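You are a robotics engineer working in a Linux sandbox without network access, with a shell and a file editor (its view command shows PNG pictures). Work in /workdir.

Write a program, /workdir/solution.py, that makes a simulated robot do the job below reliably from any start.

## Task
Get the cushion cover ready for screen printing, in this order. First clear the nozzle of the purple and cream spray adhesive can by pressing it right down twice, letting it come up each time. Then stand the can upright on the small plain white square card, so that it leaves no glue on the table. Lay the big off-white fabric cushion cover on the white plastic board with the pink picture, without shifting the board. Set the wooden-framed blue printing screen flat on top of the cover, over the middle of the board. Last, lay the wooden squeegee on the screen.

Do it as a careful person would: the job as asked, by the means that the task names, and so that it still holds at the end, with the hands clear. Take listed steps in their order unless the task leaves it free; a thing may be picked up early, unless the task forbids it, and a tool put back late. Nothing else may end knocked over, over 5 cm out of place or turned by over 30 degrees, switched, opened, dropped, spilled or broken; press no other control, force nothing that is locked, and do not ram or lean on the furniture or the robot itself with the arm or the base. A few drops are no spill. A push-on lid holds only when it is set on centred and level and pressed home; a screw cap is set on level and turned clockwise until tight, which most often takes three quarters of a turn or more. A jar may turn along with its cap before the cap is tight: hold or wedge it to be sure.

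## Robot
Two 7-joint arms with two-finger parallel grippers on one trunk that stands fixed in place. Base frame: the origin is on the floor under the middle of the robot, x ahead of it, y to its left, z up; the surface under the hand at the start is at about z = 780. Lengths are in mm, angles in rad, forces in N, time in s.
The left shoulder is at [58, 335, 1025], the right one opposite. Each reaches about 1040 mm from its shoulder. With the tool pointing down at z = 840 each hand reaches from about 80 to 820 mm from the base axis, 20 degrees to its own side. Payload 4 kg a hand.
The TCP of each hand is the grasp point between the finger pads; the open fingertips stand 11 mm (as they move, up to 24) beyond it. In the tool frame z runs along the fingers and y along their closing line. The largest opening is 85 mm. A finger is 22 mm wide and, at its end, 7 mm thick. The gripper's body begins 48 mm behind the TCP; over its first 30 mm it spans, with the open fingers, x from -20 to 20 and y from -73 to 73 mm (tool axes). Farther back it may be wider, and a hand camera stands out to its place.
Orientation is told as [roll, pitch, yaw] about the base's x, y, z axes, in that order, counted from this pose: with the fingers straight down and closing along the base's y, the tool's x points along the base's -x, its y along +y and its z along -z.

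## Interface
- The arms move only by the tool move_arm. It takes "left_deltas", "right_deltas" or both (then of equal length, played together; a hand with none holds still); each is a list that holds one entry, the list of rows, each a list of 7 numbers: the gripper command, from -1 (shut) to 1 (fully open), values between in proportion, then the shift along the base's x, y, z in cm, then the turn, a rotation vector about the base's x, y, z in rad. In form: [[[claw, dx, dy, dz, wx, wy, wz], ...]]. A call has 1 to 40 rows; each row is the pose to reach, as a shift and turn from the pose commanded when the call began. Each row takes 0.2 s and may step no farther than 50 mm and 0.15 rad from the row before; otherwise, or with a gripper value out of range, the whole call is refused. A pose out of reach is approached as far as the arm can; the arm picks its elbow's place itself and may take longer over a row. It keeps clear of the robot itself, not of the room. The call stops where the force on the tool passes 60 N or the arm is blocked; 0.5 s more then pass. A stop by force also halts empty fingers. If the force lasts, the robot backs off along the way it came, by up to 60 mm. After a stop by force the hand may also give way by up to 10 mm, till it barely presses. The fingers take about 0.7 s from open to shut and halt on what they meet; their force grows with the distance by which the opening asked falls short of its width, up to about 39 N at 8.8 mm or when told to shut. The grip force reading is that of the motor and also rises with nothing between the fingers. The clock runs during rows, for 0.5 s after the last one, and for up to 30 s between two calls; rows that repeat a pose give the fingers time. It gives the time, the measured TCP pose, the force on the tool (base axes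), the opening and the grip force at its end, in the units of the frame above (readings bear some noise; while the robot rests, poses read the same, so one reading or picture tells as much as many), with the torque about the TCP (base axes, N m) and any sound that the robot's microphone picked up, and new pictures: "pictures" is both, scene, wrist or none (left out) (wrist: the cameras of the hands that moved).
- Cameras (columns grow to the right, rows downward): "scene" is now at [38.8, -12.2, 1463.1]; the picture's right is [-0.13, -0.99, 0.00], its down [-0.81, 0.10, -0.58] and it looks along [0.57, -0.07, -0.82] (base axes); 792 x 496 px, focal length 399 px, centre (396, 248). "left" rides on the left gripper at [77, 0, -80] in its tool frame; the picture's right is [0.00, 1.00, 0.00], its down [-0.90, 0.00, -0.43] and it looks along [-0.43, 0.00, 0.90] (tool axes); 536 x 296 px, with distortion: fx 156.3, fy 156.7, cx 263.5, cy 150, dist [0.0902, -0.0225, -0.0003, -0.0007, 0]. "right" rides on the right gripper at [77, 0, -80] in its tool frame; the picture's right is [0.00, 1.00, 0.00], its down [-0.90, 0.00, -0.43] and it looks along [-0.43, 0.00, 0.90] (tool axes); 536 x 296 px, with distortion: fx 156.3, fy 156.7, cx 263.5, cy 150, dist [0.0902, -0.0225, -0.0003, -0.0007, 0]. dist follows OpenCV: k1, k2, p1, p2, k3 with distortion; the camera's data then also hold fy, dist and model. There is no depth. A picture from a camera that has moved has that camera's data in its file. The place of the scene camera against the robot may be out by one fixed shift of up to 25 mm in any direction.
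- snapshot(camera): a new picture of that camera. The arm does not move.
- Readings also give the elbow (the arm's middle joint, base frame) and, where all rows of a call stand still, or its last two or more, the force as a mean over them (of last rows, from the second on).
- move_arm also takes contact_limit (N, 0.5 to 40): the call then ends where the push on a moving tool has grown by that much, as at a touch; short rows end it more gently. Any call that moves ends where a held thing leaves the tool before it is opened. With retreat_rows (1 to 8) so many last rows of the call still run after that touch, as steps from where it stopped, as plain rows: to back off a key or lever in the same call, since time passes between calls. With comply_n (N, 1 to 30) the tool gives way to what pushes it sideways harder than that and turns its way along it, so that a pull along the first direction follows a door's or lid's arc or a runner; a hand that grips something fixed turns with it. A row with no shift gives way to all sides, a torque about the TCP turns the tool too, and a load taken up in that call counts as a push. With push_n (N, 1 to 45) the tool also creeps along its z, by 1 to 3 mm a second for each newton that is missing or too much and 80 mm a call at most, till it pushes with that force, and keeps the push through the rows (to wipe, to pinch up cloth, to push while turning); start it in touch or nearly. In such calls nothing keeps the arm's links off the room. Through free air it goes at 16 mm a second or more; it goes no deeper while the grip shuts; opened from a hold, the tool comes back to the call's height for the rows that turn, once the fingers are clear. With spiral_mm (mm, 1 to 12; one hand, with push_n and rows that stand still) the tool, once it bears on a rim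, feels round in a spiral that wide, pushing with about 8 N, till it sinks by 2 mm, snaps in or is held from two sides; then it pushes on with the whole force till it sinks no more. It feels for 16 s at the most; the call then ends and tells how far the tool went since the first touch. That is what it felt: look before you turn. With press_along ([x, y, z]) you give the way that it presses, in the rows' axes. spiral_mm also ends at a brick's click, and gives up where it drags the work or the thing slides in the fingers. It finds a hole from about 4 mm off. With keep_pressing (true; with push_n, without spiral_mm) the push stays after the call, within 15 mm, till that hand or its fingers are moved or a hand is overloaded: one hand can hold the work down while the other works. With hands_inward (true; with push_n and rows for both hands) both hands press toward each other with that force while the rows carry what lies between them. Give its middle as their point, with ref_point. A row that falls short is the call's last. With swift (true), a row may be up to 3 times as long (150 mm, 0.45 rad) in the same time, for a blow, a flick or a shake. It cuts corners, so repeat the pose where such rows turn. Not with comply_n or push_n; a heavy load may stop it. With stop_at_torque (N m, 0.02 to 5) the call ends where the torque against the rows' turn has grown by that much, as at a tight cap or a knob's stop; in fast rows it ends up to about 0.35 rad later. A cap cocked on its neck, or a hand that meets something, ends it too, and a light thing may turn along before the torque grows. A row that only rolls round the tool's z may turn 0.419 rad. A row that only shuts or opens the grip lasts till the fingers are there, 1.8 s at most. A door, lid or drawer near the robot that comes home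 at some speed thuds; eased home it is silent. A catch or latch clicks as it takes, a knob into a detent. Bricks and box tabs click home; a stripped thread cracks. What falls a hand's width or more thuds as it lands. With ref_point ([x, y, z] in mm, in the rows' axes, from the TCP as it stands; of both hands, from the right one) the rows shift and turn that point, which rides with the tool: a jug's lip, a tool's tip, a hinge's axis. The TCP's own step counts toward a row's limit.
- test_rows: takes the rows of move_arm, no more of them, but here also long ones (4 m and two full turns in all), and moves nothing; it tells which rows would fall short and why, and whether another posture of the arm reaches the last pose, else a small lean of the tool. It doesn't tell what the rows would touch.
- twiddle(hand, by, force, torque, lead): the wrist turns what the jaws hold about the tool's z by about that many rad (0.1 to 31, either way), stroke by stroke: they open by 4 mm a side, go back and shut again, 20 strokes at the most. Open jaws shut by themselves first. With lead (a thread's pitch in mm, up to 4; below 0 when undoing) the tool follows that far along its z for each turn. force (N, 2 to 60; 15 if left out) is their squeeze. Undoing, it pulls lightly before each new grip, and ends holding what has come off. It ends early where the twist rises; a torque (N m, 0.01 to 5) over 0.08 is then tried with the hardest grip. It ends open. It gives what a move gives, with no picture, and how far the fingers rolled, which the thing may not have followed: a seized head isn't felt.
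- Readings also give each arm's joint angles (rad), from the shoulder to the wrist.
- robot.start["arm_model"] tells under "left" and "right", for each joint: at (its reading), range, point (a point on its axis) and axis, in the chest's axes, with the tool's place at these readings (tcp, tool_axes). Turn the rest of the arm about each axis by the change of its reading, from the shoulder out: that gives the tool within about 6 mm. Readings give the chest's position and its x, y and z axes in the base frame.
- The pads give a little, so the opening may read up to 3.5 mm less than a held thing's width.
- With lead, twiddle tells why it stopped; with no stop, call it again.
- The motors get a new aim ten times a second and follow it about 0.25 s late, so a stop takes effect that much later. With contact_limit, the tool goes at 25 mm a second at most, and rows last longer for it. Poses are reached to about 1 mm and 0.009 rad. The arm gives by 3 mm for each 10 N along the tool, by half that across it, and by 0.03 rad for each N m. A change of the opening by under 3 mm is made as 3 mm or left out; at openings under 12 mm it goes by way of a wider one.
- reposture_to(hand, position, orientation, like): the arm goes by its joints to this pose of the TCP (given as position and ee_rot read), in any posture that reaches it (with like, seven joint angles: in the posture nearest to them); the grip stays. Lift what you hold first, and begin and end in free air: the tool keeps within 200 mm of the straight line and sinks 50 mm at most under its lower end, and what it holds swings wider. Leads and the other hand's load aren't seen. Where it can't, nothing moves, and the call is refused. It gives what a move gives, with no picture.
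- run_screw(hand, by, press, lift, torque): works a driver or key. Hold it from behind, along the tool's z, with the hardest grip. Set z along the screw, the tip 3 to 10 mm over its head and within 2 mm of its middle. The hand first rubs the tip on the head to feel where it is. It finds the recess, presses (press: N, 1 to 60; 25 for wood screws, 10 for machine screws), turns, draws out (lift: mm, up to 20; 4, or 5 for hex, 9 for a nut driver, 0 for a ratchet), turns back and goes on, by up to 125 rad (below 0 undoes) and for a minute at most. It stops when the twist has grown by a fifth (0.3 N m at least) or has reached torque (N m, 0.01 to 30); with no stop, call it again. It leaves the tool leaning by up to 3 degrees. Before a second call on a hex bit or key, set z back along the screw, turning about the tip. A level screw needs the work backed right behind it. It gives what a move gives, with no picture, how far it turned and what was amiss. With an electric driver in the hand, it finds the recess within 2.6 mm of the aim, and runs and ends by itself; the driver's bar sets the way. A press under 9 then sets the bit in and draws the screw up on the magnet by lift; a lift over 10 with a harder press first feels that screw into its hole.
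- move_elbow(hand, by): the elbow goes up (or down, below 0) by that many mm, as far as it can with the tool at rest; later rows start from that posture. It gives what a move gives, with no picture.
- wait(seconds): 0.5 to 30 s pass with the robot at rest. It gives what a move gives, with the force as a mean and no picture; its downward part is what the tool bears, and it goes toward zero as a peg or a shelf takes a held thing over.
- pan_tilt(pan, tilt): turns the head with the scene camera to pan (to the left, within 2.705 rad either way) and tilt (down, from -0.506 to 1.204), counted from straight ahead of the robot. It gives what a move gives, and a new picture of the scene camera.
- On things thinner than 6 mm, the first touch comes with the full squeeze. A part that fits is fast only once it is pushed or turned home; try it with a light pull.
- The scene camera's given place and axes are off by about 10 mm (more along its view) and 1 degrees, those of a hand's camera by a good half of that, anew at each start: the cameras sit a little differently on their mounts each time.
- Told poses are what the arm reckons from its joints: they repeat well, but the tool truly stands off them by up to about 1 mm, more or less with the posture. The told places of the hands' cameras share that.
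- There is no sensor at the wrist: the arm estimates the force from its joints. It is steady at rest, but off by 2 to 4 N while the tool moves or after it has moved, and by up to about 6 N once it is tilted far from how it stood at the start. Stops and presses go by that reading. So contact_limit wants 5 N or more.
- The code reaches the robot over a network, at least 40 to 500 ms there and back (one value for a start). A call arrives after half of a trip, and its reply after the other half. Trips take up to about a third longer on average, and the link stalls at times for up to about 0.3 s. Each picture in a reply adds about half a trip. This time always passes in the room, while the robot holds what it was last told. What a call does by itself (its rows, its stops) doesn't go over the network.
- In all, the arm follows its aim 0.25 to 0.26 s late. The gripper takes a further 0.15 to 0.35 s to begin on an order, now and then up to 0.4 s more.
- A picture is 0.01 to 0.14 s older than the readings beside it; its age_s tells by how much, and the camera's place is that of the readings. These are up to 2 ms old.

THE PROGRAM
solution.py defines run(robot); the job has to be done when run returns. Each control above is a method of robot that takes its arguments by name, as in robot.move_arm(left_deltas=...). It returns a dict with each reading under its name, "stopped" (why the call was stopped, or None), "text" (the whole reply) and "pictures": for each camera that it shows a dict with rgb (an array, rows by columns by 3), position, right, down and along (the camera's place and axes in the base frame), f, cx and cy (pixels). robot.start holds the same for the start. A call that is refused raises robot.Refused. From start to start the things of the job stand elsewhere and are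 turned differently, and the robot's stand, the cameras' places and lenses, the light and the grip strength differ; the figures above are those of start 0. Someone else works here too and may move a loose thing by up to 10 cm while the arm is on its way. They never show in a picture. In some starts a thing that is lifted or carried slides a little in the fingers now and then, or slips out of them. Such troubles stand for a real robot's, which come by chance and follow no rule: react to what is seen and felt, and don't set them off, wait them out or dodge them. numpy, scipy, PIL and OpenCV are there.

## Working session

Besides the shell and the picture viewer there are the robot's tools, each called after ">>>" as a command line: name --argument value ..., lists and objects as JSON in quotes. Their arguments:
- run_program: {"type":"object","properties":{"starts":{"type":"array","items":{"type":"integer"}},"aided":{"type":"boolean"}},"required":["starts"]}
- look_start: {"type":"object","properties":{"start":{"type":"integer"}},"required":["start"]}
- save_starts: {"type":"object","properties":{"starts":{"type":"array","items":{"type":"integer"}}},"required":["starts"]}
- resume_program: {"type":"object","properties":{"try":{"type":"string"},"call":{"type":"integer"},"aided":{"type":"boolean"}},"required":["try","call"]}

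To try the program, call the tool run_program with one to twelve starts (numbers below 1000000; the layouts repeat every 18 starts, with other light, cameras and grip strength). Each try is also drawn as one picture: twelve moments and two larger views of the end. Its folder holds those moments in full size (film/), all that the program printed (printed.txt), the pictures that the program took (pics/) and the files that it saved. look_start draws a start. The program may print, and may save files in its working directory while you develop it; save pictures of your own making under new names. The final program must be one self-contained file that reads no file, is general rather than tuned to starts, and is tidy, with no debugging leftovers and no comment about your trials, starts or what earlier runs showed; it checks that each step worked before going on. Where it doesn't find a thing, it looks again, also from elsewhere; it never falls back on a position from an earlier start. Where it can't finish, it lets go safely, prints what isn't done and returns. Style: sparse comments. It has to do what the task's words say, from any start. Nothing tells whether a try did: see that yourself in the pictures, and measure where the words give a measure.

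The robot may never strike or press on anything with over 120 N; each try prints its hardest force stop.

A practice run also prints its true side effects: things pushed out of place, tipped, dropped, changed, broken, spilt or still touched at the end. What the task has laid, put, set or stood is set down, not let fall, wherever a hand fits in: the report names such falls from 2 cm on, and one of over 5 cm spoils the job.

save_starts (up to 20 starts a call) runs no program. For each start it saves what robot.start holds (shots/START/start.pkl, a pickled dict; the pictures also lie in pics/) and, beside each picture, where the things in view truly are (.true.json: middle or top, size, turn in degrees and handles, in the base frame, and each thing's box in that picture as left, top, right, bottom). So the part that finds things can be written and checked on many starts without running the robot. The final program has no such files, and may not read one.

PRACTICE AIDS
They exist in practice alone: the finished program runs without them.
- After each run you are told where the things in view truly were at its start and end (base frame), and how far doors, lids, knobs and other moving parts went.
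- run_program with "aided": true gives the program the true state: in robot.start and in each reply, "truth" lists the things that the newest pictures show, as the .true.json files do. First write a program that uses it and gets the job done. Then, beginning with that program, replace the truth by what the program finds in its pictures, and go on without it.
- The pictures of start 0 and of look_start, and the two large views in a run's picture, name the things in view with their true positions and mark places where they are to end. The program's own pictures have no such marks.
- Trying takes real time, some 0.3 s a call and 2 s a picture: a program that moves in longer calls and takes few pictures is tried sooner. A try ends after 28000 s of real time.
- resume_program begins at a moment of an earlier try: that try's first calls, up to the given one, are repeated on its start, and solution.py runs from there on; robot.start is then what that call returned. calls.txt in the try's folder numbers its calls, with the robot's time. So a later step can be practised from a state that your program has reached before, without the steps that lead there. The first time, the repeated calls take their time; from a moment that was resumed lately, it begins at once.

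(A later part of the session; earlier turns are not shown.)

```bash
cd /workdir && ls && cat mk.sh mkd.sh && wc -l src/*.py && cat src/a_head.py src/b_arm.py src/c_motion.py
```

```text
__pycache__
dev
mk.sh
mkd.sh
mont.py
pics
runs
shots
solution.py
src
start0
tab.py
view
#!/bin/bash
cat "$@" > /workdir/solution.py
#!/bin/bash
cd /workdir; cat src/[a-j]_*.py dev/dbg.py "$@" > solution.py; python -m py_compile solution.py && wc -l solution.py
   91 src/a_head.py
  137 src/b_arm.py
  182 src/c_motion.py
  164 src/d_view.py
  190 src/e_find.py
  132 src/f_eyes.py
  137 src/g_can.py
  219 src/h_flat.py
  209 src/i_cover.py
   47 src/j_run.py
 1508 total
"""Get a cushion cover ready for screen printing. Lengths in mm, angles in rad, base frame."""
import itertools
from collections import namedtuple

import cv2
import numpy as np
from scipy import ndimage
from scipy.optimize import least_squares
from scipy.spatial.transform import Rotation

HANDS = ("left", "right")
OTHER = {"left": "right", "right": "left"}
SIDE = {"left": 1, "right": -1}
UP, LEVEL = np.array([0.0, 0.0, 1.0]), np.zeros(3)
TABLE = 780.0
OPEN = 85.0
FRONT = 120.0  # what lies nearer may touch the arms' columns

CAN_RADIUS, NOZZLE_TOP = 32.5, TABLE + 236
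BAR, BAR_HEIGHT = 30.0, 20.0
SIZE = {"card": (210, 210), "board": (408, 287), "cover": (487, 470), "screen": (380, 300), "squeegee": (180, 92)}


class Stuck(Exception):
    """A step cannot be carried out."""


# ---------------------------------------------------------------- geometry

def norm(v):
    return float(np.linalg.norm(v))


def unit(v):
    return np.asarray(v, float) / norm(v)


def way(angle):
    return np.array([np.cos(angle), np.sin(angle), 0.0])


def heading(v):
    return float(np.arctan2(v[1], v[0]))


def wrap(angle, period=2 * np.pi):
    return (angle + period / 2) % period - period / 2


def at(p, z=0.0):
    return np.array([p[0], p[1], z], float)


def cross(a, b):
    return np.array([a[1] * b[2] - a[2] * b[1], a[2] * b[0] - a[0] * b[2], a[0] * b[1] - a[1] * b[0]])


def rotation(vector):
    return cv2.Rodrigues(np.asarray(vector, float))[0]


def turn_between(a, b):
    return Rotation.from_matrix(b @ a.T).as_rotvec()


def rz(a):
    c, s = np.cos(a), np.sin(a)
    return np.array([[c, -s, 0], [s, c, 0], [0, 0, 1]])


def ry(a):
    c, s = np.cos(a), np.sin(a)
    return np.array([[c, 0, s], [0, 1, 0], [-s, 0, c]])


def tool(twist, lean=0.0, toward=None):
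    """Tool axes: fingers down with the camera toward `twist`, then leaned to point `toward`."""
    axis = cross(way(twist if toward is None else toward), UP)
    return rotation(lean * axis) @ rz(twist) @ np.diag([1.0, -1.0, -1.0])


def swing_twist(R):
    axis = cross(-UP, R[:, 2])
    swing = axis / (norm(axis) + 1e-12) * np.arctan2(norm(axis), -R[2, 2])
    return swing, heading((rotation(-swing) @ R)[:, 0])


def tip_length(jaw):
    """How far the fingertips stand beyond the TCP at this opening."""
    return 24 - 57.15 * (0.995 - np.sqrt(1 - (jaw / 114.3 - 0.103) ** 2))


# ---------------------------------------------------------------- arm model

SHOULDER = {hand: np.array([60.0, 332.0 * SIDE[hand], 1025.0]) for hand in HANDS}
UPPER_ARM, FOREARM, WRIST = 420.8, 314.4, 309.5
JOINT_LIMIT = np.array([3.0, 2.15, 3.0, 2.47, 3.0, 2.0, 3.0])
JOINT_SIGN = {"left": np.array([-1, 1, 1, 1, 1, 1, 1]), "right": np.array([1, 1, -1, 1, -1, 1, -1])}
FLANGE = np.diag([-1.0, -1.0, 1.0])
BASE_POSE = np.diag([-1.0, 1.0, -1.0])
HAND_BALLS = np.array([[0, 0, -309, 50], [0, 0, -255, 47], [0, 0, -200, 47], [0, 0, -150, 47], [0, 0, -105, 40],
                       [58, 25, -170, 25], [58, -25, -170, 25], [80, 0, -92, 30],
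                       [0, 42, -68, 26], [0, -42, -68, 26]], float)
MAST = np.array([[-50, 0, z, 70] for z in range(900, 1400, 100)] + [[0, 0, 1470, 100]], float)


def ball_line(a, b, count, radius):
    return np.column_stack([a + np.outer(np.arange(count) / (count - 1), b - a), np.full(count, radius)])


def forward(hand, q):
    """Elbow, TCP and tool axes at the joint angles q."""
    a = np.asarray(q) * JOINT_SIGN[hand]
    R = rz(a[0]) @ ry(a[1]) @ rz(a[2])
    elbow = SHOULDER[hand] + UPPER_ARM * R[:, 2]
    R = R @ ry(a[3])
    wrist = elbow + FOREARM * R[:, 2]
    R = R @ rz(a[4]) @ ry(a[5]) @ rz(a[6]) @ FLANGE
    return elbow, wrist + WRIST * R[:, 2], R


def zyz(M, sign):
    return [np.arctan2(sign * M[1, 2], sign * M[0, 2]), sign * np.arccos(np.clip(M[2, 2], -1, 1)),
            np.arctan2(sign * M[2, 1], -sign * M[2, 0])]


def inverse(hand, p, R, swivel=0.0, like=None):
    """Joint angles with the elbow up, swung outward by `swivel`; None where the pose is out of reach."""
    d = p - WRIST * R[:, 2] - SHOULDER[hand]
    r = norm(d)
    if not 250 < r < 726:
        return None
    u = d / r
    up = unit(UP - u[2] * u)
    out = np.cos(swivel) * up + np.sin(swivel) * SIDE[hand] * cross(up, u)
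    along = (UPPER_ARM ** 2 - FOREARM ** 2 + r * r) / (2 * r)
    upper = (along * u + np.sqrt(UPPER_ARM ** 2 - along ** 2) * out) / UPPER_ARM
    fore = (d - UPPER_ARM * upper) / FOREARM
    hinge = unit(cross(upper, fore))
    W = np.array([cross(hinge, fore), hinge, fore]) @ R @ FLANGE
    roll = 0.0 if like is None else like[4] * JOINT_SIGN[hand][4]
    a = np.array(zyz(np.array([cross(hinge, upper), hinge, upper]).T, 1) + [np.arccos(upper @ fore)]
                 + zyz(W, 1 if W[:, 2] @ way(roll) > 0 else -1))
    return a * JOINT_SIGN[hand] if (np.abs(a) < JOINT_LIMIT).all() else None


def arm_balls(hand, elbow, p, R, jaw):
    """Spheres (x, y, z, r) round the upper arm, forearm, hand and, last, the four of the fingers."""
    fingers = [[0, s * (jaw / 2 + y), z, r] for y, z, r in ((14, -28, 18), (4, 6, 12)) for s in (-1, 1)]
    own = np.vstack([HAND_BALLS, fingers])
    return np.vstack([ball_line(SHOULDER[hand], elbow, 8, 55)[1:], ball_line(elbow, p - WRIST * R[:, 2], 7, 48)[1:-1],
                      np.column_stack([own[:, :3] @ R.T + p, own[:, 3]])])


def body(hand, q, jaw=OPEN):
    return arm_balls(hand, *forward(hand, q), jaw)


def column(hand):
    return ball_line(SHOULDER[hand] - 260 * UP, SHOULDER[hand], 6, 50)


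def gap(a, b):
    if not len(a) or not len(b):
        return np.inf
    return float((np.linalg.norm(a[:, None, :3] - b[None, :, :3], axis=2) - a[:, None, 3] - b[None, :, 3]).min())


def own_gap(hand, balls):
    """Clearance of an arm from the robot's fixed parts."""
    return min(gap(balls, np.vstack([MAST, column(OTHER[hand])])), gap(balls[10:], column(hand)))


def headroom(balls):
    """Clearance of an arm, but for its fingers, from the table."""
    return float((balls[:-4, 2] - balls[:-4, 3]).min() - TABLE)


def strain(q):
    """A cost that grows near a stretched or folded elbow and near the wrist's limits."""
    return (4 * max(0.0, 0.6 - q[3]) + 4 * max(0.0, q[3] - 2.2) + 3 * max(0.0, abs(q[5]) - 1.7)
            + 1.5 * max(0.0, abs(q[6]) - 2.0) + 0.1 * abs(q[6]))


def effort(hand, poses, jaw, obstacles, reach=990.0):
    """The cost of following these poses (infinite if it cannot be done), and the arm's spheres at each."""
    worst, q, bodies = 0.0, None, []
    for p, R in poses:
        last, q = q, inverse(hand, p, R, like=q)
        if q is None:
            return np.inf, []
        bodies.append(body(hand, q, jaw))
        room = min(own_gap(hand, bodies[-1]), gap(bodies[-1], obstacles), headroom(bodies[-1]) + 25)
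        if room < 12:
            return np.inf, []
        whirl = 0.0 if last is None else max(0.0, abs(q[4] - last[4]) - 0.5)
        worst = max(worst, strain(q) + whirl + max(0.0, 45 - room) / 20 + max(0.0, norm(at(p - SHOULDER[hand])) - reach) / 10)
    return worst, bodies


def turns_smoothly(hand, poses):
    q = None
    for p, R in poses:
        last, q = q, inverse(hand, p, R, like=q)
        if q is None or last is not None and abs(q[6] - last[6]) > 2:
            return False
    return True


def legs(hand, a, b):
    """Postures on the joints' straight way from a to b, so close that the arm takes no detour between them."""
    shares = np.linspace(0, 1, 9)
    points = np.array([forward(hand, a + s * (b - a))[1] for s in shares])
    chord = points[0] + np.outer(shares, points[-1] - points[0])
    if np.linalg.norm(points - chord, axis=1).max() < 110 and points[:, 2].min() > chord[:, 2].min() - 25:
        return [b]
    return legs(hand, a, (a + b) / 2) + legs(hand, (a + b) / 2, b)


def blend(hand, a, b, s):
    """The pose a fraction s of the way from a to b, twisting the way that the wrist allows."""
    (swing_a, twist_a), (swing_b, twist_b) = swing_twist(a[1]), swing_twist(b[1])
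    out_a, out_b = (heading(p - WRIST * R[:, 2] - SHOULDER[hand]) for p, R in (a[:2], b[:2]))
    twist_a, twist_b = out_a + wrap(twist_a - out_a), out_b + wrap(twist_b - out_b)
    if abs(wrap(twist_b - twist_a)) < 1.0:
        twist_b = twist_a + wrap(twist_b - twist_a)
    return a[0] + s * (b[0] - a[0]), rotation(swing_a + s * (swing_b - swing_a)) @ tool(twist_a + s * (twist_b - twist_a))


# ---------------------------------------------------------------- motion

class Arms:
    """Moves the arms. A goal is (position, axes, opening); None or a missing entry keeps what is."""

    def __init__(self, robot):
        self.robot = robot
        self.now = robot.start
        self.aim = {hand: self.pose(hand) for hand in HANDS}
        self.jaw = {hand: min(self.width(hand), OPEN) for hand in HANDS}
        self.obstacles = np.zeros((0, 4))
        self.clicks = 0

    def pose(self, hand):
        R = Rotation.from_euler("xyz", self.now[hand + "_ee_rot"]).as_matrix() @ BASE_POSE
        return np.array(self.now[hand + "_position"], float), R

    def joints(self, hand):
        return np.array(self.now[hand + "_joint angles"], float)

    def width(self, hand):
        return self.now[hand + "_width"]

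    def holding(self, hand):
        return self.width(hand) > self.jaw[hand] + 1.5

    def balls(self, hand):
        return arm_balls(hand, np.array(self.now[hand + "_elbow"], float), *self.pose(hand), self.width(hand))

    def whole(self):
        return np.vstack([self.balls(hand) for hand in HANDS] + [column(hand) for hand in HANDS])

    def path(self, goals, step=45.0, turn=0.14, hold=0):
        """Rows (position, axes, opening) through each hand's list of goals, the hands in step."""
        goals = {hand: g if isinstance(g, list) else [g] for hand, g in goals.items()}
        rows = {hand: [] for hand in goals}
        here = {hand: (*self.aim[hand], self.jaw[hand]) for hand in goals}
        for k in range(max(map(len, goals.values()))):
            there, count = {}, 1
            for hand, g in goals.items():
                given = tuple(g[min(k, len(g) - 1)]) + (None, None)
                there[hand] = tuple(old if new is None else new for old, new in zip(here[hand], given))
                axes = [blend(hand, here[hand], there[hand], s)[1] for s in np.linspace(0, 1, 5)]
                angle = 4 * max(norm(turn_between(a, b)) for a, b in zip(axes, axes[1:]))
                count = max(count, int(np.ceil(max(norm(there[hand][0] - here[hand][0]) / step, angle / turn))))
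            for hand in goals:
                rows[hand] += [(*blend(hand, here[hand], there[hand], i / count), there[hand][2])
                               for i in range(1, count + 1)]
            here = there
        return {hand: r + r[-1:] * hold for hand, r in rows.items()}

    def deltas(self, rows):
        def row(hand, p, R, jaw):
            p0, R0 = self.aim[hand]
            return [float(x) for x in (2 * jaw / OPEN - 1, *(p - p0) / 10, *turn_between(R0, R))]
        return {hand + "_deltas": [[row(hand, *r) for r in rs]] for hand, rs in rows.items()}

    def reachable(self, rows):
        every = len(next(iter(rows.values()))) // 40 + 1
        reply = self.robot.test_rows(**self.deltas({hand: r[::-every][::-1] for hand, r in rows.items()}))
        return "fall short" not in reply["text"]

    def play(self, rows, **options):
        """Runs the rows; False if they were stopped or fell short."""
        for first in range(0, len(next(iter(rows.values()))), 40):
            part = {hand: r[first:first + 40] for hand, r in rows.items()}
            self.now = self.robot.move_arm(**self.deltas(part), **options)
            self.clicks += "click" in str(self.now.get("heard"))
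            done = not self.now["stopped"] and "out of reach" not in self.now["text"]
            for hand, r in part.items():
                self.jaw[hand] = r[-1][2]
                loaded = done and "push_n" not in options and norm(self.pose(hand)[0] - r[-1][0]) > 4
                self.aim[hand] = r[-1][:2] if loaded else self.pose(hand)
            if not done:
                return False
        return True

    def move(self, goals, step=45.0, turn=0.14, hold=0, **options):
        return self.play(self.path(goals, step, turn, hold), **options)

    def must(self, goals, **options):
        if not self.move(goals, **options):
            raise Stuck("the arm could not follow its path")

    def grip(self, hand, jaw):
        self.move({hand: (None, None, jaw)}, hold=2)

    def shift(self, hand, by, **options):
        return self.move({hand: (self.aim[hand][0] + by,)}, **options)

    def lower(self, hand, z):
        """Sets what the hand holds down, the TCP going to height z at the most; False if it bears earlier."""
        for limit in (8, 12, 16):
            before = self.pose(hand)[0][2]
            self.move({hand: (at(self.aim[hand][0], z),)}, step=5, contact_limit=limit)
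            now = self.pose(hand)[0][2]
            if now < z + 7 or before - now < 2:
                break
        return now < z + 7

    def clearance(self, hand, q):
        balls = body(hand, q, self.jaw[hand])
        return min(own_gap(hand, balls), gap(balls, self.obstacles), headroom(balls) - 25,
                   (balls[-4:, 2] - balls[-4:, 3]).min() - TABLE - 20, gap(balls, self.balls(OTHER[hand])))

    def posture(self, hand, p, R):
        options = [(swivel, inverse(hand, p, R, swivel)) for swivel in (0, 0.3, -0.3, 0.6, 0.9)]
        options = [(abs(swivel) + strain(q) + max(0, 40 - self.clearance(hand, q)) / 15, k, q)
                   for k, (swivel, q) in enumerate(options) if q is not None]
        return min(options)[2] if options else None

    def swing(self, hand, q):
        _, p, R = forward(hand, q)
        angles = Rotation.from_matrix(R @ BASE_POSE).as_euler("xyz")
        self.now = self.robot.reposture_to(hand=hand, position=p.tolist(), orientation=angles.tolist(), like=q.tolist())
        self.aim[hand] = self.pose(hand)
        if self.now["stopped"]:
            raise Stuck("the arm met something on its way")

    def routes(self, hand, goal):
        """Lists of postures that lead to the goal posture, the clear and short ones first."""
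        def raised(q):
            _, p, R = forward(hand, q)
            found = (inverse(hand, at(p, max(p[2] + 40, z)) - back * unit(at(p - SHOULDER[hand])), R)
                     for z in (NOZZLE_TOP + 90, TABLE + 200) for back in (0, 60, 120))
            return [v for v in found if v is not None][:1]

        def rating(route):
            qs = [start] + route
            ends = min(self.clearance(hand, start), self.clearance(hand, goal))
            least = min(self.clearance(hand, a + s * (b - a)) for a, b in zip(qs, qs[1:]) for s in np.linspace(0, 1, 14))
            return max(0.0, min(45.0, ends - 3) - least) + 0.1 * len(route)

        start, rest = self.joints(hand), [inverse(hand, *rest_pose(hand))]
        vias = ([], raised(goal), raised(start), raised(start) + raised(goal), rest,
                raised(start) + rest + raised(goal))
        return sorted((via + [goal] for via in vias), key=rating)

    def travel(self, hand, p, R):
        """Takes an empty hand through free air to a pose, in a posture with the elbow up."""
        goal = self.posture(hand, p, R)
        if goal is None:
            raise Stuck("a pose is out of reach")
        if np.abs(goal - self.joints(hand)).max() < 0.25 and self.move({hand: (p, R)}):
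            return
        for attempt in range(4):
            route = [self.joints(hand)] + self.routes(hand, goal)[attempt]
            try:
                for q in [q for a, b in zip(route, route[1:]) for q in legs(hand, a, b)]:
                    self.swing(hand, q)
                return
            except self.robot.Refused:
                continue
        self.must({hand: [(at(self.aim[hand][0], max(self.aim[hand][0][2], p[2])),), (p, R)]})

    def in_turn(self, poses):
        """The hands in the order in which their ways to these poses keep clearest of the other arm."""
        def room(order):
            first, second = (ways[hand] for hand in order)
            return min(60, *(gap(balls, second[0]) for balls in first), *(gap(balls, first[-1]) for balls in second))

        ways = {hand: [body(hand, q) for q in np.linspace(self.joints(hand), inverse(hand, *pose), 8)]
                for hand, pose in poses.items()}
        return max(itertools.permutations(poses), key=room)

    def rest(self, *hands):
        for hand in hands or self.in_turn({hand: rest_pose(hand) for hand in HANDS}):
            p, R = rest_pose(hand)
            if norm(self.pose(hand)[0] - p) > 10 or norm(turn_between(self.pose(hand)[1], R)) > 0.1:
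                self.travel(hand, p, R)
            if self.jaw[hand] != OPEN:
                self.grip(hand, OPEN)


def rest_pose(hand):
    """High and to the side, with the hand's camera overlooking the table."""
    return np.array([520.0, 450.0 * SIDE[hand], 1150.0]), tool(-0.25 * SIDE[hand], 0.65)


def resting(hand):
    return body(hand, inverse(hand, *rest_pose(hand)))
```

```bash
cd /workdir && cat src/d_view.py src/e_find.py
```

```text
# ---------------------------------------------------------------- pictures

def ramp(x, low, high):
    return np.clip((x - low) / (high - low), 0, 1).astype(np.float32)


def grid(centre, half, pitch, z, yaw=0.0):
    """Points of a level patch; the first index runs along `yaw`."""
    u, v = (np.arange(-int(h / pitch), int(h / pitch) + 1) * pitch for h in np.broadcast_to(half, 2))
    return at(centre, z) + u[:, None, None] * way(yaw) + v[None, :, None] * way(yaw + np.pi / 2)


def outline(centre, yaw, size):
    """The four corners of a rectangle, counterclockwise."""
    return np.array([at(centre) + i * size[0] / 2 * way(yaw) + j * size[1] / 2 * way(yaw + np.pi / 2)
                     for i, j in ((1, 1), (-1, 1), (-1, -1), (1, -1))])


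def distance_to(points, p):
    """From a point to the hull of some points, seen from above; below 0 inside it."""
    hull = cv2.convexHull(np.asarray(points, np.float32)[:, :2].copy())
    return -cv2.pointPolygonTest(hull, (float(p[0]), float(p[1])), True)


def apart(a, b):
    """The gap between the hulls of two sets of points; below 0 where they overlap."""
    return distance_to((np.asarray(a)[:, None] - np.asarray(b)).reshape(-1, 3), (0, 0))


class Lens:
    """What is learnt about a camera: how it sits on its mount and how it shows white."""

    def __init__(self, name):
        self.name, self.error, self.white = name, np.zeros(6), None


class View:
    def __init__(self, lens, picture, robot):
        self.lens, self.rgb = lens, np.asarray(picture["rgb"], np.float32)
        self.told = np.array(picture["position"], float), np.array([picture[k] for k in ("right", "down", "along")]).T
        self.K = np.array([[picture["f"], 0, picture["cx"]], [0, picture.get("fy", picture["f"]), picture["cy"]], [0, 0, 1]])
        self.dist = np.array(picture.get("dist", np.zeros(5)), float)
        self.robot, self.layers = robot, {}
        self.mask()

    def pose(self, error=None):
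        error = self.lens.error if error is None else error
        return self.told[0] + self.told[1] @ error[:3], self.told[1] @ rotation(error[3:] / 1000)

    def rays(self, pixels):
        flat = cv2.undistortPoints(np.asarray(pixels, float).reshape(-1, 1, 2), self.K, self.dist)[:, 0]
        return np.column_stack([flat, np.ones(len(flat))])

    def land(self, rays, z=TABLE, error=None):
        origin, axes = self.pose(error)
        d = rays @ axes.T
        return origin + d * (z - origin[2]) / d[:, 2:]

    def project(self, points):
        origin, axes = self.pose()
        c = ((points - origin) @ axes).astype(np.float32)
        x, y = (c[..., k] / np.maximum(c[..., 2], 1) for k in (0, 1))
        r2 = x * x + y * y
        bend = 1 + np.minimum(r2, 3.6) * (self.dist[0] + self.dist[1] * np.minimum(r2, 3.6))
        return np.stack([self.K[0, 0] * x * bend + self.K[0, 2], self.K[1, 1] * y * bend + self.K[1, 2]], -1)

    def mask(self, balls=()):
        """Marks the pixels that show the robot or these spheres as of no use."""
        balls = np.vstack([self.robot + [0, 0, 0, 12 if self.lens.name == "scene" else 3], np.reshape(balls, (-1, 4))])
        (h, w), (origin, axes) = self.rgb.shape[:2], self.pose()
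        rays = self.rays(np.mgrid[2:w:4, 2:h:4].T)
        rays = rays / np.linalg.norm(rays, axis=1, keepdims=True) @ axes.T
        far = np.linalg.norm(balls[:, :3] - origin, axis=1)
        seen = (far > balls[:, 3] + 30) | (np.arange(len(balls)) >= len(self.robot))
        depth = rays @ (balls[seen, :3] - origin).T
        hit = ((depth > 0) & (far[seen] ** 2 - depth ** 2 < balls[seen, 3] ** 2)).any(1)
        hit = cv2.dilate(hit.reshape(h // 4, w // 4).astype(np.float32), np.ones((3, 3)))
        self.free = 1 - cv2.resize(hit, (w, h), interpolation=cv2.INTER_NEAREST)
        if self.lens.name != "scene":
            self.free[-22:] = 0

    def sample(self, image, points):
        """The image's values at the points, and a weight that tells how well each is seen."""
        pixels = np.clip(self.project(points), -9999, 9999).astype(np.float32)
        flat = pixels.reshape(-1, pixels.shape[-2], 2)
        values = cv2.remap(image, flat, None, cv2.INTER_LINEAR, borderMode=cv2.BORDER_REPLICATE)
        weight = cv2.remap(self.free, flat, None, cv2.INTER_LINEAR)
        origin, axes = self.pose()
        sharp = np.minimum(self.K[0, 0] / np.maximum((points - origin) @ axes[:, 2], 1), 1.0)
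        shape = points.shape[:-1]
        return values.reshape(shape + image.shape[2:]), (weight.reshape(shape) > 0.99) * sharp.astype(np.float32) ** 2


def pattern(view, plane):
    """The fine detail that a view shows on a plane, and where it sees that plane."""
    image, weight = view.sample(view.rgb, plane)
    return cv2.GaussianBlur(image, (0, 0), 0.9) - cv2.GaussianBlur(image, (0, 0), 3.5), weight > 0.015


def bare_table(views, plane):
    """From 0 to 1: how well the views agree that each point of the plane is bare table."""
    def mean(x):
        return cv2.GaussianBlur(x.sum(2), (0, 0), 3)

    total = count = 0
    for (a, seen_a), (b, seen_b) in itertools.combinations([pattern(view, plane) for view in views], 2):
        total = total + mean(a * b) / np.sqrt((mean(a * a) + 10) * (mean(b * b) + 10)) * (seen_a & seen_b)
        count = count + (seen_a & seen_b)
    return np.where(count > 0, ramp(total / np.maximum(count, 1), 0.3, 0.55), 0.6)


def likeness(a, points_a, b, points_b):
    """Correlation of what two views show at these points."""
    (u, seen_u), (v, seen_v) = a.sample(a.rgb, points_a), b.sample(b.rgb, points_b)
    seen = (seen_u > 0) & (seen_v > 0)
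    if seen.sum() < 50:
        return 0.0
    u, v = u[seen] - u[seen].mean(0), v[seen] - v[seen].mean(0)
    return float((u * v).sum() / (norm(u) * norm(v) + 1e-6))


def calibrate(views):
    """Finds the cameras' mounting errors from the table's pattern, which all views must show alike."""
    lenses = list(dict.fromkeys(view.lens for view in views))
    spread = np.concatenate([[15, 15, 20, 15, 15, 15] if lens.name == "scene" else [6, 6, 7, 9, 9, 9] for lens in lenses])
    for pitch, search in ((5.0, 14), (3.0, 5), (2.5, 3)):
        plane = grid((680, 0), (520, 900), pitch, TABLE)
        maps = [pattern(view, plane) for view in views]
        pairs = []
        for a, b in itertools.combinations(range(len(views)), 2):
            found = np.array(list(matches(maps[a], maps[b], search)))
            if len(found):
                ends = (plane[0, 0] + np.column_stack([found[:, k:k + 2] * pitch, 0 * found[:, 0]]) for k in (0, 2))
                pairs.append([(views[k], views[k].rays(views[k].project(p))) for k, p in zip((a, b), ends)])

        def misfit(x):
            errors = dict(zip(lenses, x.reshape(-1, 6)))
            spots = [[view.land(rays, TABLE, errors[view.lens])[:, :2] for view, rays in pair] for pair in pairs]
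            return np.concatenate([(a - b).ravel() / (pitch / 3) for a, b in spots] + [x / spread])

        x = np.concatenate([lens.error for lens in lenses])
        for loss in ("soft_l1", "cauchy"):
            x = least_squares(misfit, x, loss=loss, x_scale=spread, max_nfev=20).x
        for lens, error in zip(lenses, x.reshape(-1, 6)):
            lens.error = error
    return int((np.abs(misfit(x)) < 2).sum() // 2)


def matches(a, b, search, half=13):
    """Yields row and column in a, then in b, of the patches that two maps share."""
    wide = half + search
    both = cv2.erode((a[1] & b[1]).astype(np.uint8), np.ones((2 * half + 1,) * 2))
    for i in range(wide, both.shape[0] - wide, 2 * half):
        for j in range(wide, both.shape[1] - wide, 2 * half):
            if both[i, j]:
                patch = a[0][i - half:i + half + 1, j - half:j + half + 1]
                fit = cv2.matchTemplate(b[0][i - wide:i + wide + 1, j - wide:j + wide + 1], patch, cv2.TM_CCOEFF_NORMED)
                r, c = np.unravel_index(fit.argmax(), fit.shape)
                if fit[r, c] > 0.55 and 0 < r < 2 * search and 0 < c < 2 * search:
                    bends = [2 * fit[r, c] - fit[r - k, c - m] - fit[r + k, c + m] for k, m in ((1, 0), (0, 1), (1, 1), (1, -1))]
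                    if min(bends) > 0.04:
                        yield (i, j, i + r - search + (fit[r + 1, c] - fit[r - 1, c]) / (2 * bends[0]),
                               j + c - search + (fit[r, c + 1] - fit[r, c - 1]) / (2 * bends[1]))

# ---------------------------------------------------------------- finding things

Thing = namedtuple("Thing", "centre yaw")
Patch = namedtuple("Patch", "colour size height inside around side", defaults=(0.0,))

COLOURS = {
    "white": lambda r, g, b, low, high: ramp(low, 0.55, 0.75) * ramp(high - low, 0.24, 0.14),
    "pink": lambda r, g, b, low, high: ramp(r - g, 0.05, 0.15) * ramp(b - g, 0.0, 0.06) * ramp(r, 0.6, 0.75),
    "paper": lambda r, g, b, low, high: ramp(r, 0.6, 0.78) * ramp(b, 0.55, 0.72),
    "blue": lambda r, g, b, low, high: ramp(b - r, 0.0, 0.35),
    "wood": lambda r, g, b, low, high: ramp(r - b, 0.15, 0.3) * ramp(g - b, 0.08, 0.17),
    "orange": lambda r, g, b, low, high: ramp(r - g, 0.14, 0.4) * ramp(g - b, 0.08, 0.17),
    "purple": lambda r, g, b, low, high: ramp((np.minimum(r, b) - g) / (high + 0.05), 0.0, 0.14) * ramp(high, 0.7, 0.55),
    "cream": lambda r, g, b, low, high: ramp(low, 0.35, 0.58) * ramp(high - low, 0.35, 0.25),
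}

# The patches of colour on each flat thing; the first one gives the edges.
LOOKS = {
    "board": [Patch("paper", SIZE["board"], 2, 1, -0.6), Patch("pink", (200, 180), 2, 0.6, 0)],
    "cover": [Patch("white", SIZE["cover"], 2, 1, -0.5)],
    "card": [Patch("white", SIZE["card"], 1, 1, -1)],
    "screen": [Patch("blue", (275, 193), 2, 1, -0.5), Patch("wood", (340, 260), 12, 0, 0.3)],
    "squeegee": [Patch("orange", (180, 22), 8, 1, -0.6, -35), Patch("wood", (180, 64), 20, 1, -0.2, 10)],
}
LEAST_MATCH = {"can": 0.4, "board": 0.38, "cover": 0.45, "card": 0.45, "screen": 0.35, "squeegee": 0.24}
SYMMETRY = {"board": np.pi, "cover": np.pi / 2, "card": np.pi / 2, "screen": np.pi, "squeegee": 2 * np.pi}


def balance(views):
    """Takes the brightest broad area on the table as each camera's white."""
    for lens in {view.lens for view in views}:
        colours = []
        for view in views:
            if view.lens is lens:
                image, weight = view.sample(view.rgb, grid((650, 0), (450, 750), 10, TABLE))
                colours.append(image[weight > 0])
        colours = np.vstack(colours)
        lens.white = np.median(colours[colours.min(1) >= np.percentile(colours.min(1), 85)], axis=0)


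def layer(view, colour):
    if colour not in view.layers:
        image = view.rgb / view.lens.white
        view.layers[colour] = COLOURS[colour](*np.moveaxis(image, 2, 0), image.min(2), image.max(2))
    return view.layers[colour]


def evidence(views, colour, points, bulge=0.0):
    """From -1 (not this colour) over 0 (unseen) to 1, for each point, or `bulge` nearer to each camera."""
    seen = []
    for view in views:
        toward = (view.pose()[0] - points) * [1, 1, 0]
        seen.append(view.sample(layer(view, colour), points + bulge * toward / (np.linalg.norm(toward, axis=-1, keepdims=True) + 1)))
    return sum((2 * value - 1) * weight for value, weight in seen) / (sum(weight for _, weight in seen) + 1e-6)


def inside(points, thing, size, margin=0.0):
    d = points - thing.centre
    return ((np.abs(d @ way(thing.yaw)) < size[0] / 2 + margin)
            & (np.abs(d @ way(thing.yaw + np.pi / 2)) < size[1] / 2 + margin))


def on_frame(points, screen, margin):
    return inside(points, screen, SIZE["screen"], margin) & ~inside(points, screen, SIZE["screen"], -BAR - margin)


def perch(squeegee, screen):
    """How far the screen's frame raises the squeegee's middle where it lies on it, and the tilt that it gives it."""
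    middle = squeegee.centre + 10 * way(squeegee.yaw + np.pi / 2)
    points = grid(squeegee.centre, np.divide(SIZE["squeegee"], 2), 5, 0, squeegee.yaw).reshape(-1, 3)
    borne = points[on_frame(points, screen, -3)]
    if len(borne) < 3:
        return 0.0, LEVEL
    overhang = distance_to(borne, middle)
    if overhang < 1:
        return BAR_HEIGHT, LEVEL
    downhill = unit(at([distance_to(borne, middle + step) - overhang for step in np.eye(3)[:2]]))
    slope = BAR_HEIGHT / (overhang + ((points - middle) @ downhill).max())
    return BAR_HEIGHT - slope * overhang, slope * cross(UP, downhill)


def search(views, name, centre, half, known=(), lift=0.0):
    """The best match of a flat thing's colours, and its score. `known` lists rectangles with a fixed evidence."""
    patches, pitch = LOOKS[name], max(4.0, max(SIZE[name]) / 55)
    reach = norm(SIZE[name]) / 2 + 30
    plane, window = grid(centre, np.add(half, reach), pitch, 0), grid((0, 0), reach, pitch, 0)
    maps = [evidence(views, patch.colour, plane + (TABLE + lift + patch.height) * UP) for patch in patches]
    for thing, size, value in known:
        maps[0][inside(plane, thing, size)] = value
    best = (-1.0, None)
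    for yaw in np.arange(0, max(SYMMETRY[name], np.pi), np.pi / 36):
        total = 0
        for patch, image in zip(patches, maps):
            spot = Thing(patch.side * way(yaw + np.pi / 2), yaw)
            core = inside(window, spot, patch.size, -3)
            rim = inside(window, spot, patch.size, 22) & ~inside(window, spot, patch.size, 3)
            kernel = (patch.inside * core / core.sum() + patch.around * rim / rim.sum()).astype(np.float32)
            total = total + cv2.matchTemplate(image, kernel, cv2.TM_CCORR)
        i, j = np.unravel_index(total.argmax(), total.shape)
        score = total[i, j] / sum(abs(patch.inside) + abs(patch.around) for patch in patches)
        if score > best[0]:
            best = (float(score), Thing(plane[i + len(window) // 2, j + len(window) // 2], yaw))
    return best


def edge_points(views, colour, a, b, z, reach):
    """Where the colour ends, near the line from a to b with the colour on its left: points and weights."""
    along = unit(b - a)
    out, count = cross(along, UP), max(2, int(norm(b - a) / 22))
    offsets = np.arange(-reach - 4, reach + 5.0)
    stations = at(a, z) + np.outer((np.arange(count * 5) + 0.5) / (count * 5), b - a)
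    points, weights = np.zeros((0, 3)), np.zeros(0)
    for view in views:
        value, weight = (x.reshape(count, 5, -1) for x in view.sample(layer(view, colour), stations[:, None] + offsets[:, None] * out))
        profile = ndimage.gaussian_filter1d(value.mean(1), 1.0)
        fall = profile[:, :-8] - profile[:, 8:]
        near = np.clip(fall - 0.7 * fall.max(1, keepdims=True), 0, None) * (np.abs(np.arange(fall.shape[1]) - fall.argmax(1)[:, None]) < 6)
        offset = near @ offsets[4:-4] / (near.sum(1) + 1e-9)
        weight = weight.min((1, 2)) * fall.max(1) ** 2
        good = (fall.max(1) > 0.3) & (weight > 0)
        points = np.vstack([points, (stations[2::5] - z * UP + offset[:, None] * out)[good]])
        weights = np.concatenate([weights, weight[good]])
    return points, weights


def sharpen(views, name, thing, lift=0.0, near=None):
    """Fits a flat thing's rectangle to the edges that the pictures show, or to those near a point."""
    patch = LOOKS[name][0]
    for reach in (16, 7) if near is None else (30, 14, 7):
        corners = outline(thing.centre + patch.side * way(thing.yaw + np.pi / 2), thing.yaw, patch.size)
        rows = []
        for a, b in zip(corners, np.roll(corners, -1, 0)):
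            out = cross(unit(b - a), UP)
            for p, weight in zip(*edge_points(views, patch.colour, a, b, TABLE + lift + patch.height, reach)):
                if near is None or norm(p - near) < 150:
                    rows.append([out[0], out[1], cross(p - thing.centre, out)[2] / 100, (p - a) @ out, weight])
        if len(rows) < 6:
            break
        rows = np.array(rows)
        x = np.zeros(3)
        for scale in (reach, reach / 2, 2.5, 2.5):
            weight = rows[:, 4] / rows[:, 4].mean() / (1 + ((rows[:, :3] @ x - rows[:, 3]) / scale) ** 2)
            x = np.linalg.solve(rows[:, :3].T * weight @ rows[:, :3] + 0.02 * np.eye(3), rows[:, :3].T * weight @ rows[:, 3])
        thing = Thing(thing.centre + at(x), thing.yaw + x[2] / 100)
    return thing


def can_balls(centre):
    return ball_line(at(centre, TABLE + 20), at(centre, NOZZLE_TOP - 28), 8, CAN_RADIUS + 5)


def search_can(views, centre, half):
    """The place of the standing can by its purple foot and cream body, and the score."""
    plane = grid(centre, half, 5.0, TABLE)
    foot = sum(evidence(views, "purple", plane + z * UP, 30) for z in (12, 30, 48)) / 3
    label = sum(evidence(views, "cream", plane + z * UP, 30) for z in (85, 110, 135, 160)) / 4
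    total = cv2.GaussianBlur(0.6 * foot + 0.4 * label, (0, 0), 2.0)
    i, j = np.unravel_index(total.argmax(), total.shape)
    return float(total[i, j]), Thing(at(plane[i, j]), 0.0)


def sharpen_can(views, thing):
    """Fits the can's axis to its outline in the pictures."""
    centre = thing.centre
    for reach in (22, 8):
        offsets, heights = np.arange(-reach - 6, reach + 6.1, 0.5), np.arange(12, 180, 3.0)
        shifts = grid((0, 0), reach, 0.5, 0)
        total = np.zeros(shifts.shape[:2])
        for view in views:
            sight = at(centre - view.pose()[0])
            for side in (-1, 1):
                out = way(heading(sight) + side * np.arccos(-CAN_RADIUS / max(norm(sight), CAN_RADIUS)))
                points = at(centre, TABLE) + heights[:, None, None] * UP + (CAN_RADIUS + offsets[:, None]) * out
                colour, weight = view.sample(view.rgb / view.lens.white, points)
                colour = ndimage.uniform_filter1d(colour, 5, axis=0)
                step = np.minimum(np.linalg.norm(colour[:, 8:] - colour[:, :-8], axis=2), 0.45)
                profile = (step * np.sqrt(weight.min(1, keepdims=True))).sum(0)
                total += np.interp(shifts @ out, offsets[4:-4], profile)
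        total -= 0.002 * total.max() * np.linalg.norm(shifts, axis=2)
        centre = centre + shifts[np.unravel_index(total.argmax(), total.shape)]
    return Thing(centre, 0.0)


def can_skin(centre, facing, foot):
    """Points on the side of the can's upper part that is turned against `facing`."""
    heights = np.arange(150, 236, 1.5)
    radii = np.interp(heights, (183, 200, 213, 219, 236), (CAN_RADIUS, 25, 14, 6, 6))
    around = np.array([way(facing + np.pi + a) for a in np.linspace(-0.7, 0.7, 15)])
    return at(centre, foot) + heights[:, None, None] * UP + radii[:, None, None] * around
```

```bash
cd /workdir && cat src/f_eyes.py src/g_can.py
```

```text
class Eyes:
    """Keeps track of where the things are."""

    WHOLE_TABLE = ((680, 0), (480, 850))
    LOOKOUTS = (((520, 330, 1100), -1.3, 0.2), ((700, 230, 1200), 0.0, 0.45), ((480, 560, 1150), 0.9, 0.3))

    def __init__(self, arms):
        self.arms = arms
        self.lenses = {name: Lens(name) for name in ("scene", *HANDS)}
        self.things, self.views = {}, []
        self.plane = grid((650, 0), (600, 1150), 5, TABLE)
        self.bare, self.ready = None, False

    def __getitem__(self, name):
        return self.things[name]

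    def __setitem__(self, name, thing):
        self.things[name] = thing
        if name == "can":
            self.arms.obstacles = can_balls(thing.centre)

    def view(self, camera):
        return View(self.lenses[camera], self.arms.robot.snapshot(camera=camera)["pictures"][camera], self.arms.whole())

    def look(self):
        self.views = [self.view(camera) for camera in self.lenses]

    def newest(self, camera):
        return [view for view in self.views if view.lens.name == camera][-1]

    def look_from(self, lookout):
        (x, y, z), twist, lean = lookout
        for hand in sorted(HANDS, key=lambda hand: -abs(self.arms.pose(hand)[0][1])):
            self.arms.travel(hand, np.array([x, y * SIDE[hand], z], float), tool(twist * SIDE[hand], lean))
        views = [self.view(hand) for hand in HANDS]
        self.arms.rest()
        return views

    def survey(self):
        pictures = self.arms.robot.start["pictures"]
        views = [View(self.lenses[hand], pictures[hand], self.arms.whole()) for hand in HANDS if hand in pictures]
        self.arms.now = self.arms.robot.pan_tilt(pan=0.0, tilt=0.9)
        for lookout in self.LOOKOUTS:
            views += self.look_from(lookout)
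            self.look()
            if calibrate(views + self.views) > 250:
                break
        else:
            raise Stuck("the cameras do not agree on the table")
        views += self.views
        for view in views:
            view.mask()
        balance(views)
        self.bare = bare_table(views, self.plane)
        for name in ("can", "board", "cover", "card", "screen", "squeegee"):
            self.find(name)
        for name in SIZE:
            self.bare[inside(self.plane, self[name], SIZE[name], 25)] = 1.0
        self.ready = True

    def seat(self, name, thing):
        """How far above the table a thing lies at this place, and its tilt."""
        under = {"screen": ("board", "cover"), "squeegee": ("board", "cover", "screen")}.get(name, ())
        lift, tilt = perch(thing, self["screen"]) if name == "squeegee" else (0.0, LEVEL)
        return lift + sum(2.0 for other in under if inside(thing.centre, self[other], SIZE[other])), tilt

    def match(self, name, centre, half):
        if name == "can":
            return search_can(self.views, centre, half)
        others = {"card": {"board": -0.5, "cover": -0.5}, "screen": {"squeegee": 0.0},
                  "cover": {} if "cover" in self.things else {"board": -0.5}}.get(name, {})
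        known = [(self[other], SIZE[other], value) for other, value in others.items() if other in self.things]
        lifts = {"screen": (3,), "squeegee": (3, 3 + BAR_HEIGHT)}.get(name, (0,))
        return max((search(self.views, name, centre, half, known, lift) for lift in lifts), key=lambda found: found[0])

    def spot(self, name):
        """Seeks a thing in the newest pictures, first near where it was; None if they do not show it."""
        old = self.things.get(name)
        for view in self.views:
            view.mask(can_balls(self["can"].centre) if name != "can" and "can" in self.things else ())
        score, thing = self.match(name, old.centre, 150) if old else (0.0, None)
        if score < LEAST_MATCH[name] + 0.2 or norm(thing.centre - old.centre) > 130:
            score, thing = self.match(name, *self.WHOLE_TABLE)
        if score < LEAST_MATCH[name]:
            return None
        if name == "can":
            thing = sharpen_can(self.views, thing)
        else:
            yaw = (old or thing).yaw
            thing = Thing(thing.centre, yaw + wrap(thing.yaw - yaw, SYMMETRY[name]))
            for _ in range(2 if name == "squeegee" else 1):
                thing = sharpen(self.views, name, thing, self.seat(name, thing)[0])
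        self[name] = thing
        return thing

    def find(self, name):
        """Like spot, but looks again with the arms away, and then from elsewhere."""
        if self.spot(name):
            return self[name]
        self.arms.rest()
        self.look()
        for lookout in self.LOOKOUTS + (None,):
            if self.spot(name):
                return self[name]
            if lookout:
                self.views = self.look_from(lookout) + [self.view(camera) for camera in self.lenses]
        raise Stuck(f"the {name} is not to be seen")

    def review(self, *names):
        """Finds things anew with the hands away."""
        self.arms.rest()
        self.look()
        for name in names:
            self.find(name)

    def still(self, name, within=12.0):
        """Looks whether a thing still lies where it was."""
        old = self[name]
        self.look()
        new = self.spot(name)
        if new is None:
            self.find(name)
            return False
        return norm(new.centre - old.centre) < within and abs(new.yaw - old.yaw) < 0.08

    def clutter(self, thing, size):
        """The share of a rectangle that is not known to be bare table."""
        cells = np.rint((grid(thing.centre, np.divide(size, 2), 15, TABLE, thing.yaw) - self.plane[0, 0])[..., :2] / 5).astype(int)
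        if (cells < 0).any() or (cells >= self.bare.shape).any():
            return 1.0
        return 1 - float(self.bare[cells[..., 0], cells[..., 1]].mean())

# ---------------------------------------------------------------- the can

CAN_GRIP, CAN_CARRY = TABLE + 140, 28.0
STANDOFF = 110.0


def beside(centre, facing, z, back=0.0, lean=1.35):
    """A pose from the side: the TCP `back` short of a vertical axis."""
    return at(centre, z) - back * way(facing), tool(facing, lean)


def facings(hand, centre):
    """Ways to come at a point, each with a cost."""
    return [(heading(centre - SHOULDER[hand]) + turn, 0.6 * abs(turn)) for turn in np.arange(-6, 7) * 0.3]


def press_poses(centre, facing):
    return [beside(centre, facing, CAN_GRIP + 20, STANDOFF)] + [
        beside(centre, facing, NOZZLE_TOP + z, back, np.pi / 2) for z, back in ((60, STANDOFF), (60, 6), (28, 6))]


def plan_press(can):
    plans = [(cost + effort(hand, press_poses(can, facing), 0, resting(OTHER[hand]), 900)[0], hand, facing)
             for hand in HANDS for facing, cost in facings(hand, can)]
    if min(plans)[0] == np.inf:
        raise Stuck("the nozzle is out of reach")
    return min(plans)[1:]


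def clear_nozzle(arms, eyes):
    for _ in range(6):
        if arms.clicks >= 2:
            return
        hand, facing = plan_press(eyes["can"].centre)
        arms.rest(OTHER[hand])
        arms.travel(hand, *press_poses(eyes["can"].centre, facing)[0])
        if not eyes.still("can"):
            continue
        can = eyes["can"].centre
        standoff, back, above, ready = press_poses(can, facing)
        arms.must({hand: [(*back, 0.0), above, ready]}, hold=2)
        eyes.look()
        if not eyes.spot("can") or norm(eyes["can"].centre - can) < 12:
            for limit in (17, 17, 24, 24):
                arms.move({hand: (at(ready[0], NOZZLE_TOP - 18), ready[1])}, step=4, contact_limit=limit)
                touched = abs(arms.pose(hand)[0][2] - NOZZLE_TOP - 10) < 8
                arms.must({hand: ready}, hold=2)
                if arms.clicks >= 2 or not touched:
                    break
        arms.must({hand: [above, (*back, OPEN), standoff]})
    raise Stuck("the nozzle did not click twice")


def stand_places(eyes):
    """Places on the card with costs: central, but out of the cover's way."""
    card, sweep = eyes["card"], cover_sweep(eyes)
    offsets = [np.zeros(3)] + [r * way(k * np.pi / 6) for r in (15, 28, 42) for k in range(12)]
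    return [(offset, (norm(offset) / 30) ** 2 + max(0.0, 110 - distance_to(sweep, card.centre + offset)) / 12)
            for offset in offsets]


def carry_poses(can, facing, place, end_facing):
    between = [beside(can + s * (place - can), facing + s * (end_facing - facing), CAN_GRIP + CAN_CARRY)
               for s in (0.25, 0.5, 0.75)]
    return [beside(can, facing, CAN_GRIP + 20, STANDOFF), beside(can, facing, CAN_GRIP), *between,
            beside(place, end_facing, CAN_GRIP), beside(place, end_facing, CAN_GRIP + 30, STANDOFF)]


def plan_stand(arms, eyes):
    can, card, places, plans = eyes["can"].centre, eyes["card"].centre, stand_places(eyes), []
    for hand in HANDS:
        other, away = resting(OTHER[hand]), 0.3 * (norm(arms.pose(hand)[0] - at(can, CAN_GRIP)) > 200)

        def rate(facing, offset, end_facing, part=slice(None)):
            return effort(hand, carry_poses(can, facing, card + offset, end_facing)[part], 65, other, 925)[0]

        offset, cost = min(places, key=lambda p: p[1] + max(0.0, norm(at(card + p[0] - SHOULDER[hand])) - 925) / 10)
        starts = sorted((c + rate(f, offset, f, slice(2)), f, c) for f, c in facings(hand, can))[:3]
        ends = sorted((c + rate(f, offset, f, slice(-2, None)), f, c) for f, c in facings(hand, card + offset))[:4]
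        plans += [(away + cost + c0 + c1 + rate(f0, offset, f1), hand, f0, tuple(offset), f1)
                  for _, f0, c0 in starts for _, f1, c1 in ends]
    if min(plans)[0] == np.inf:
        raise Stuck("no hand reaches both the can and the card")
    return min(plans)[1:]


def can_on_card(eyes, slack=0.0):
    return bool(inside(eyes["can"].centre, eyes["card"], SIZE["card"], slack - CAN_RADIUS - 18))


def carry_can(arms, eyes, hand, offset, end_facing):
    """Lifts the gripped can and takes it over the card by stages; ends early if it slides in the fingers."""
    def skin(drop):
        p, R = arms.pose(hand)
        return can_skin(p, heading(R[:, 2]), p[2] - grip_height - drop)

    grip_height = arms.pose(hand)[0][2] - TABLE
    gripped, gripped_skin = eyes.view(hand), skin(0)
    here, facing = at(arms.aim[hand][0]), heading(arms.aim[hand][1][:, 2])
    for _ in range(20):
        moved = arms.move({hand: beside(here, facing, CAN_GRIP + CAN_CARRY)}, step=15, turn=0.08, hold=1)
        eyes.look()
        match, drop = max((likeness(gripped, gripped_skin, eyes.newest(hand), skin(d)), d) for d in range(0, 50, 2))
        foot = arms.pose(hand)[0][2] - grip_height - drop
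        if not moved or match < 0.45 or foot < TABLE + 10 or abs(arms.width(hand) - 2 * CAN_RADIUS) > 5:
            return
        eyes["can"] = Thing(here, 0.0)
        eyes.spot("card")
        left = eyes["card"].centre + offset - here
        if norm(left) < 6:
            return
        free = distance_to(outline(*eyes["card"], SIZE["card"]), here) - CAN_RADIUS - 10
        share = min(1.0, max(free, 40.0) / norm(left))
        here, facing = here + share * left, facing + share * wrap(end_facing - facing)


def stand_can(arms, eyes):
    for _ in range(8):
        hand, facing, offset, end_facing = plan_stand(arms, eyes)
        arms.rest(OTHER[hand])
        arms.travel(hand, *beside(eyes["can"].centre, facing, CAN_GRIP + 20, STANDOFF))
        if not eyes.still("can"):
            continue
        if arms.move({hand: beside(eyes["can"].centre, facing, CAN_GRIP)}, step=25, hold=1):
            arms.grip(hand, 0.0)
            if abs(arms.width(hand) - 2 * CAN_RADIUS) < 5:
                carry_can(arms, eyes, hand, np.array(offset), end_facing)
                arms.lower(hand, CAN_GRIP - 3)
        p, R = arms.pose(hand)
        arms.grip(hand, OPEN)
        arms.must({hand: beside(p, heading(R[:, 2]), CAN_GRIP + 30, STANDOFF)}, step=25)
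        eyes["can"] = Thing(at(p), 0.0)
        eyes.review("can", "card")
        if can_on_card(eyes):
            return
    raise Stuck("the can does not stand on the card")
```

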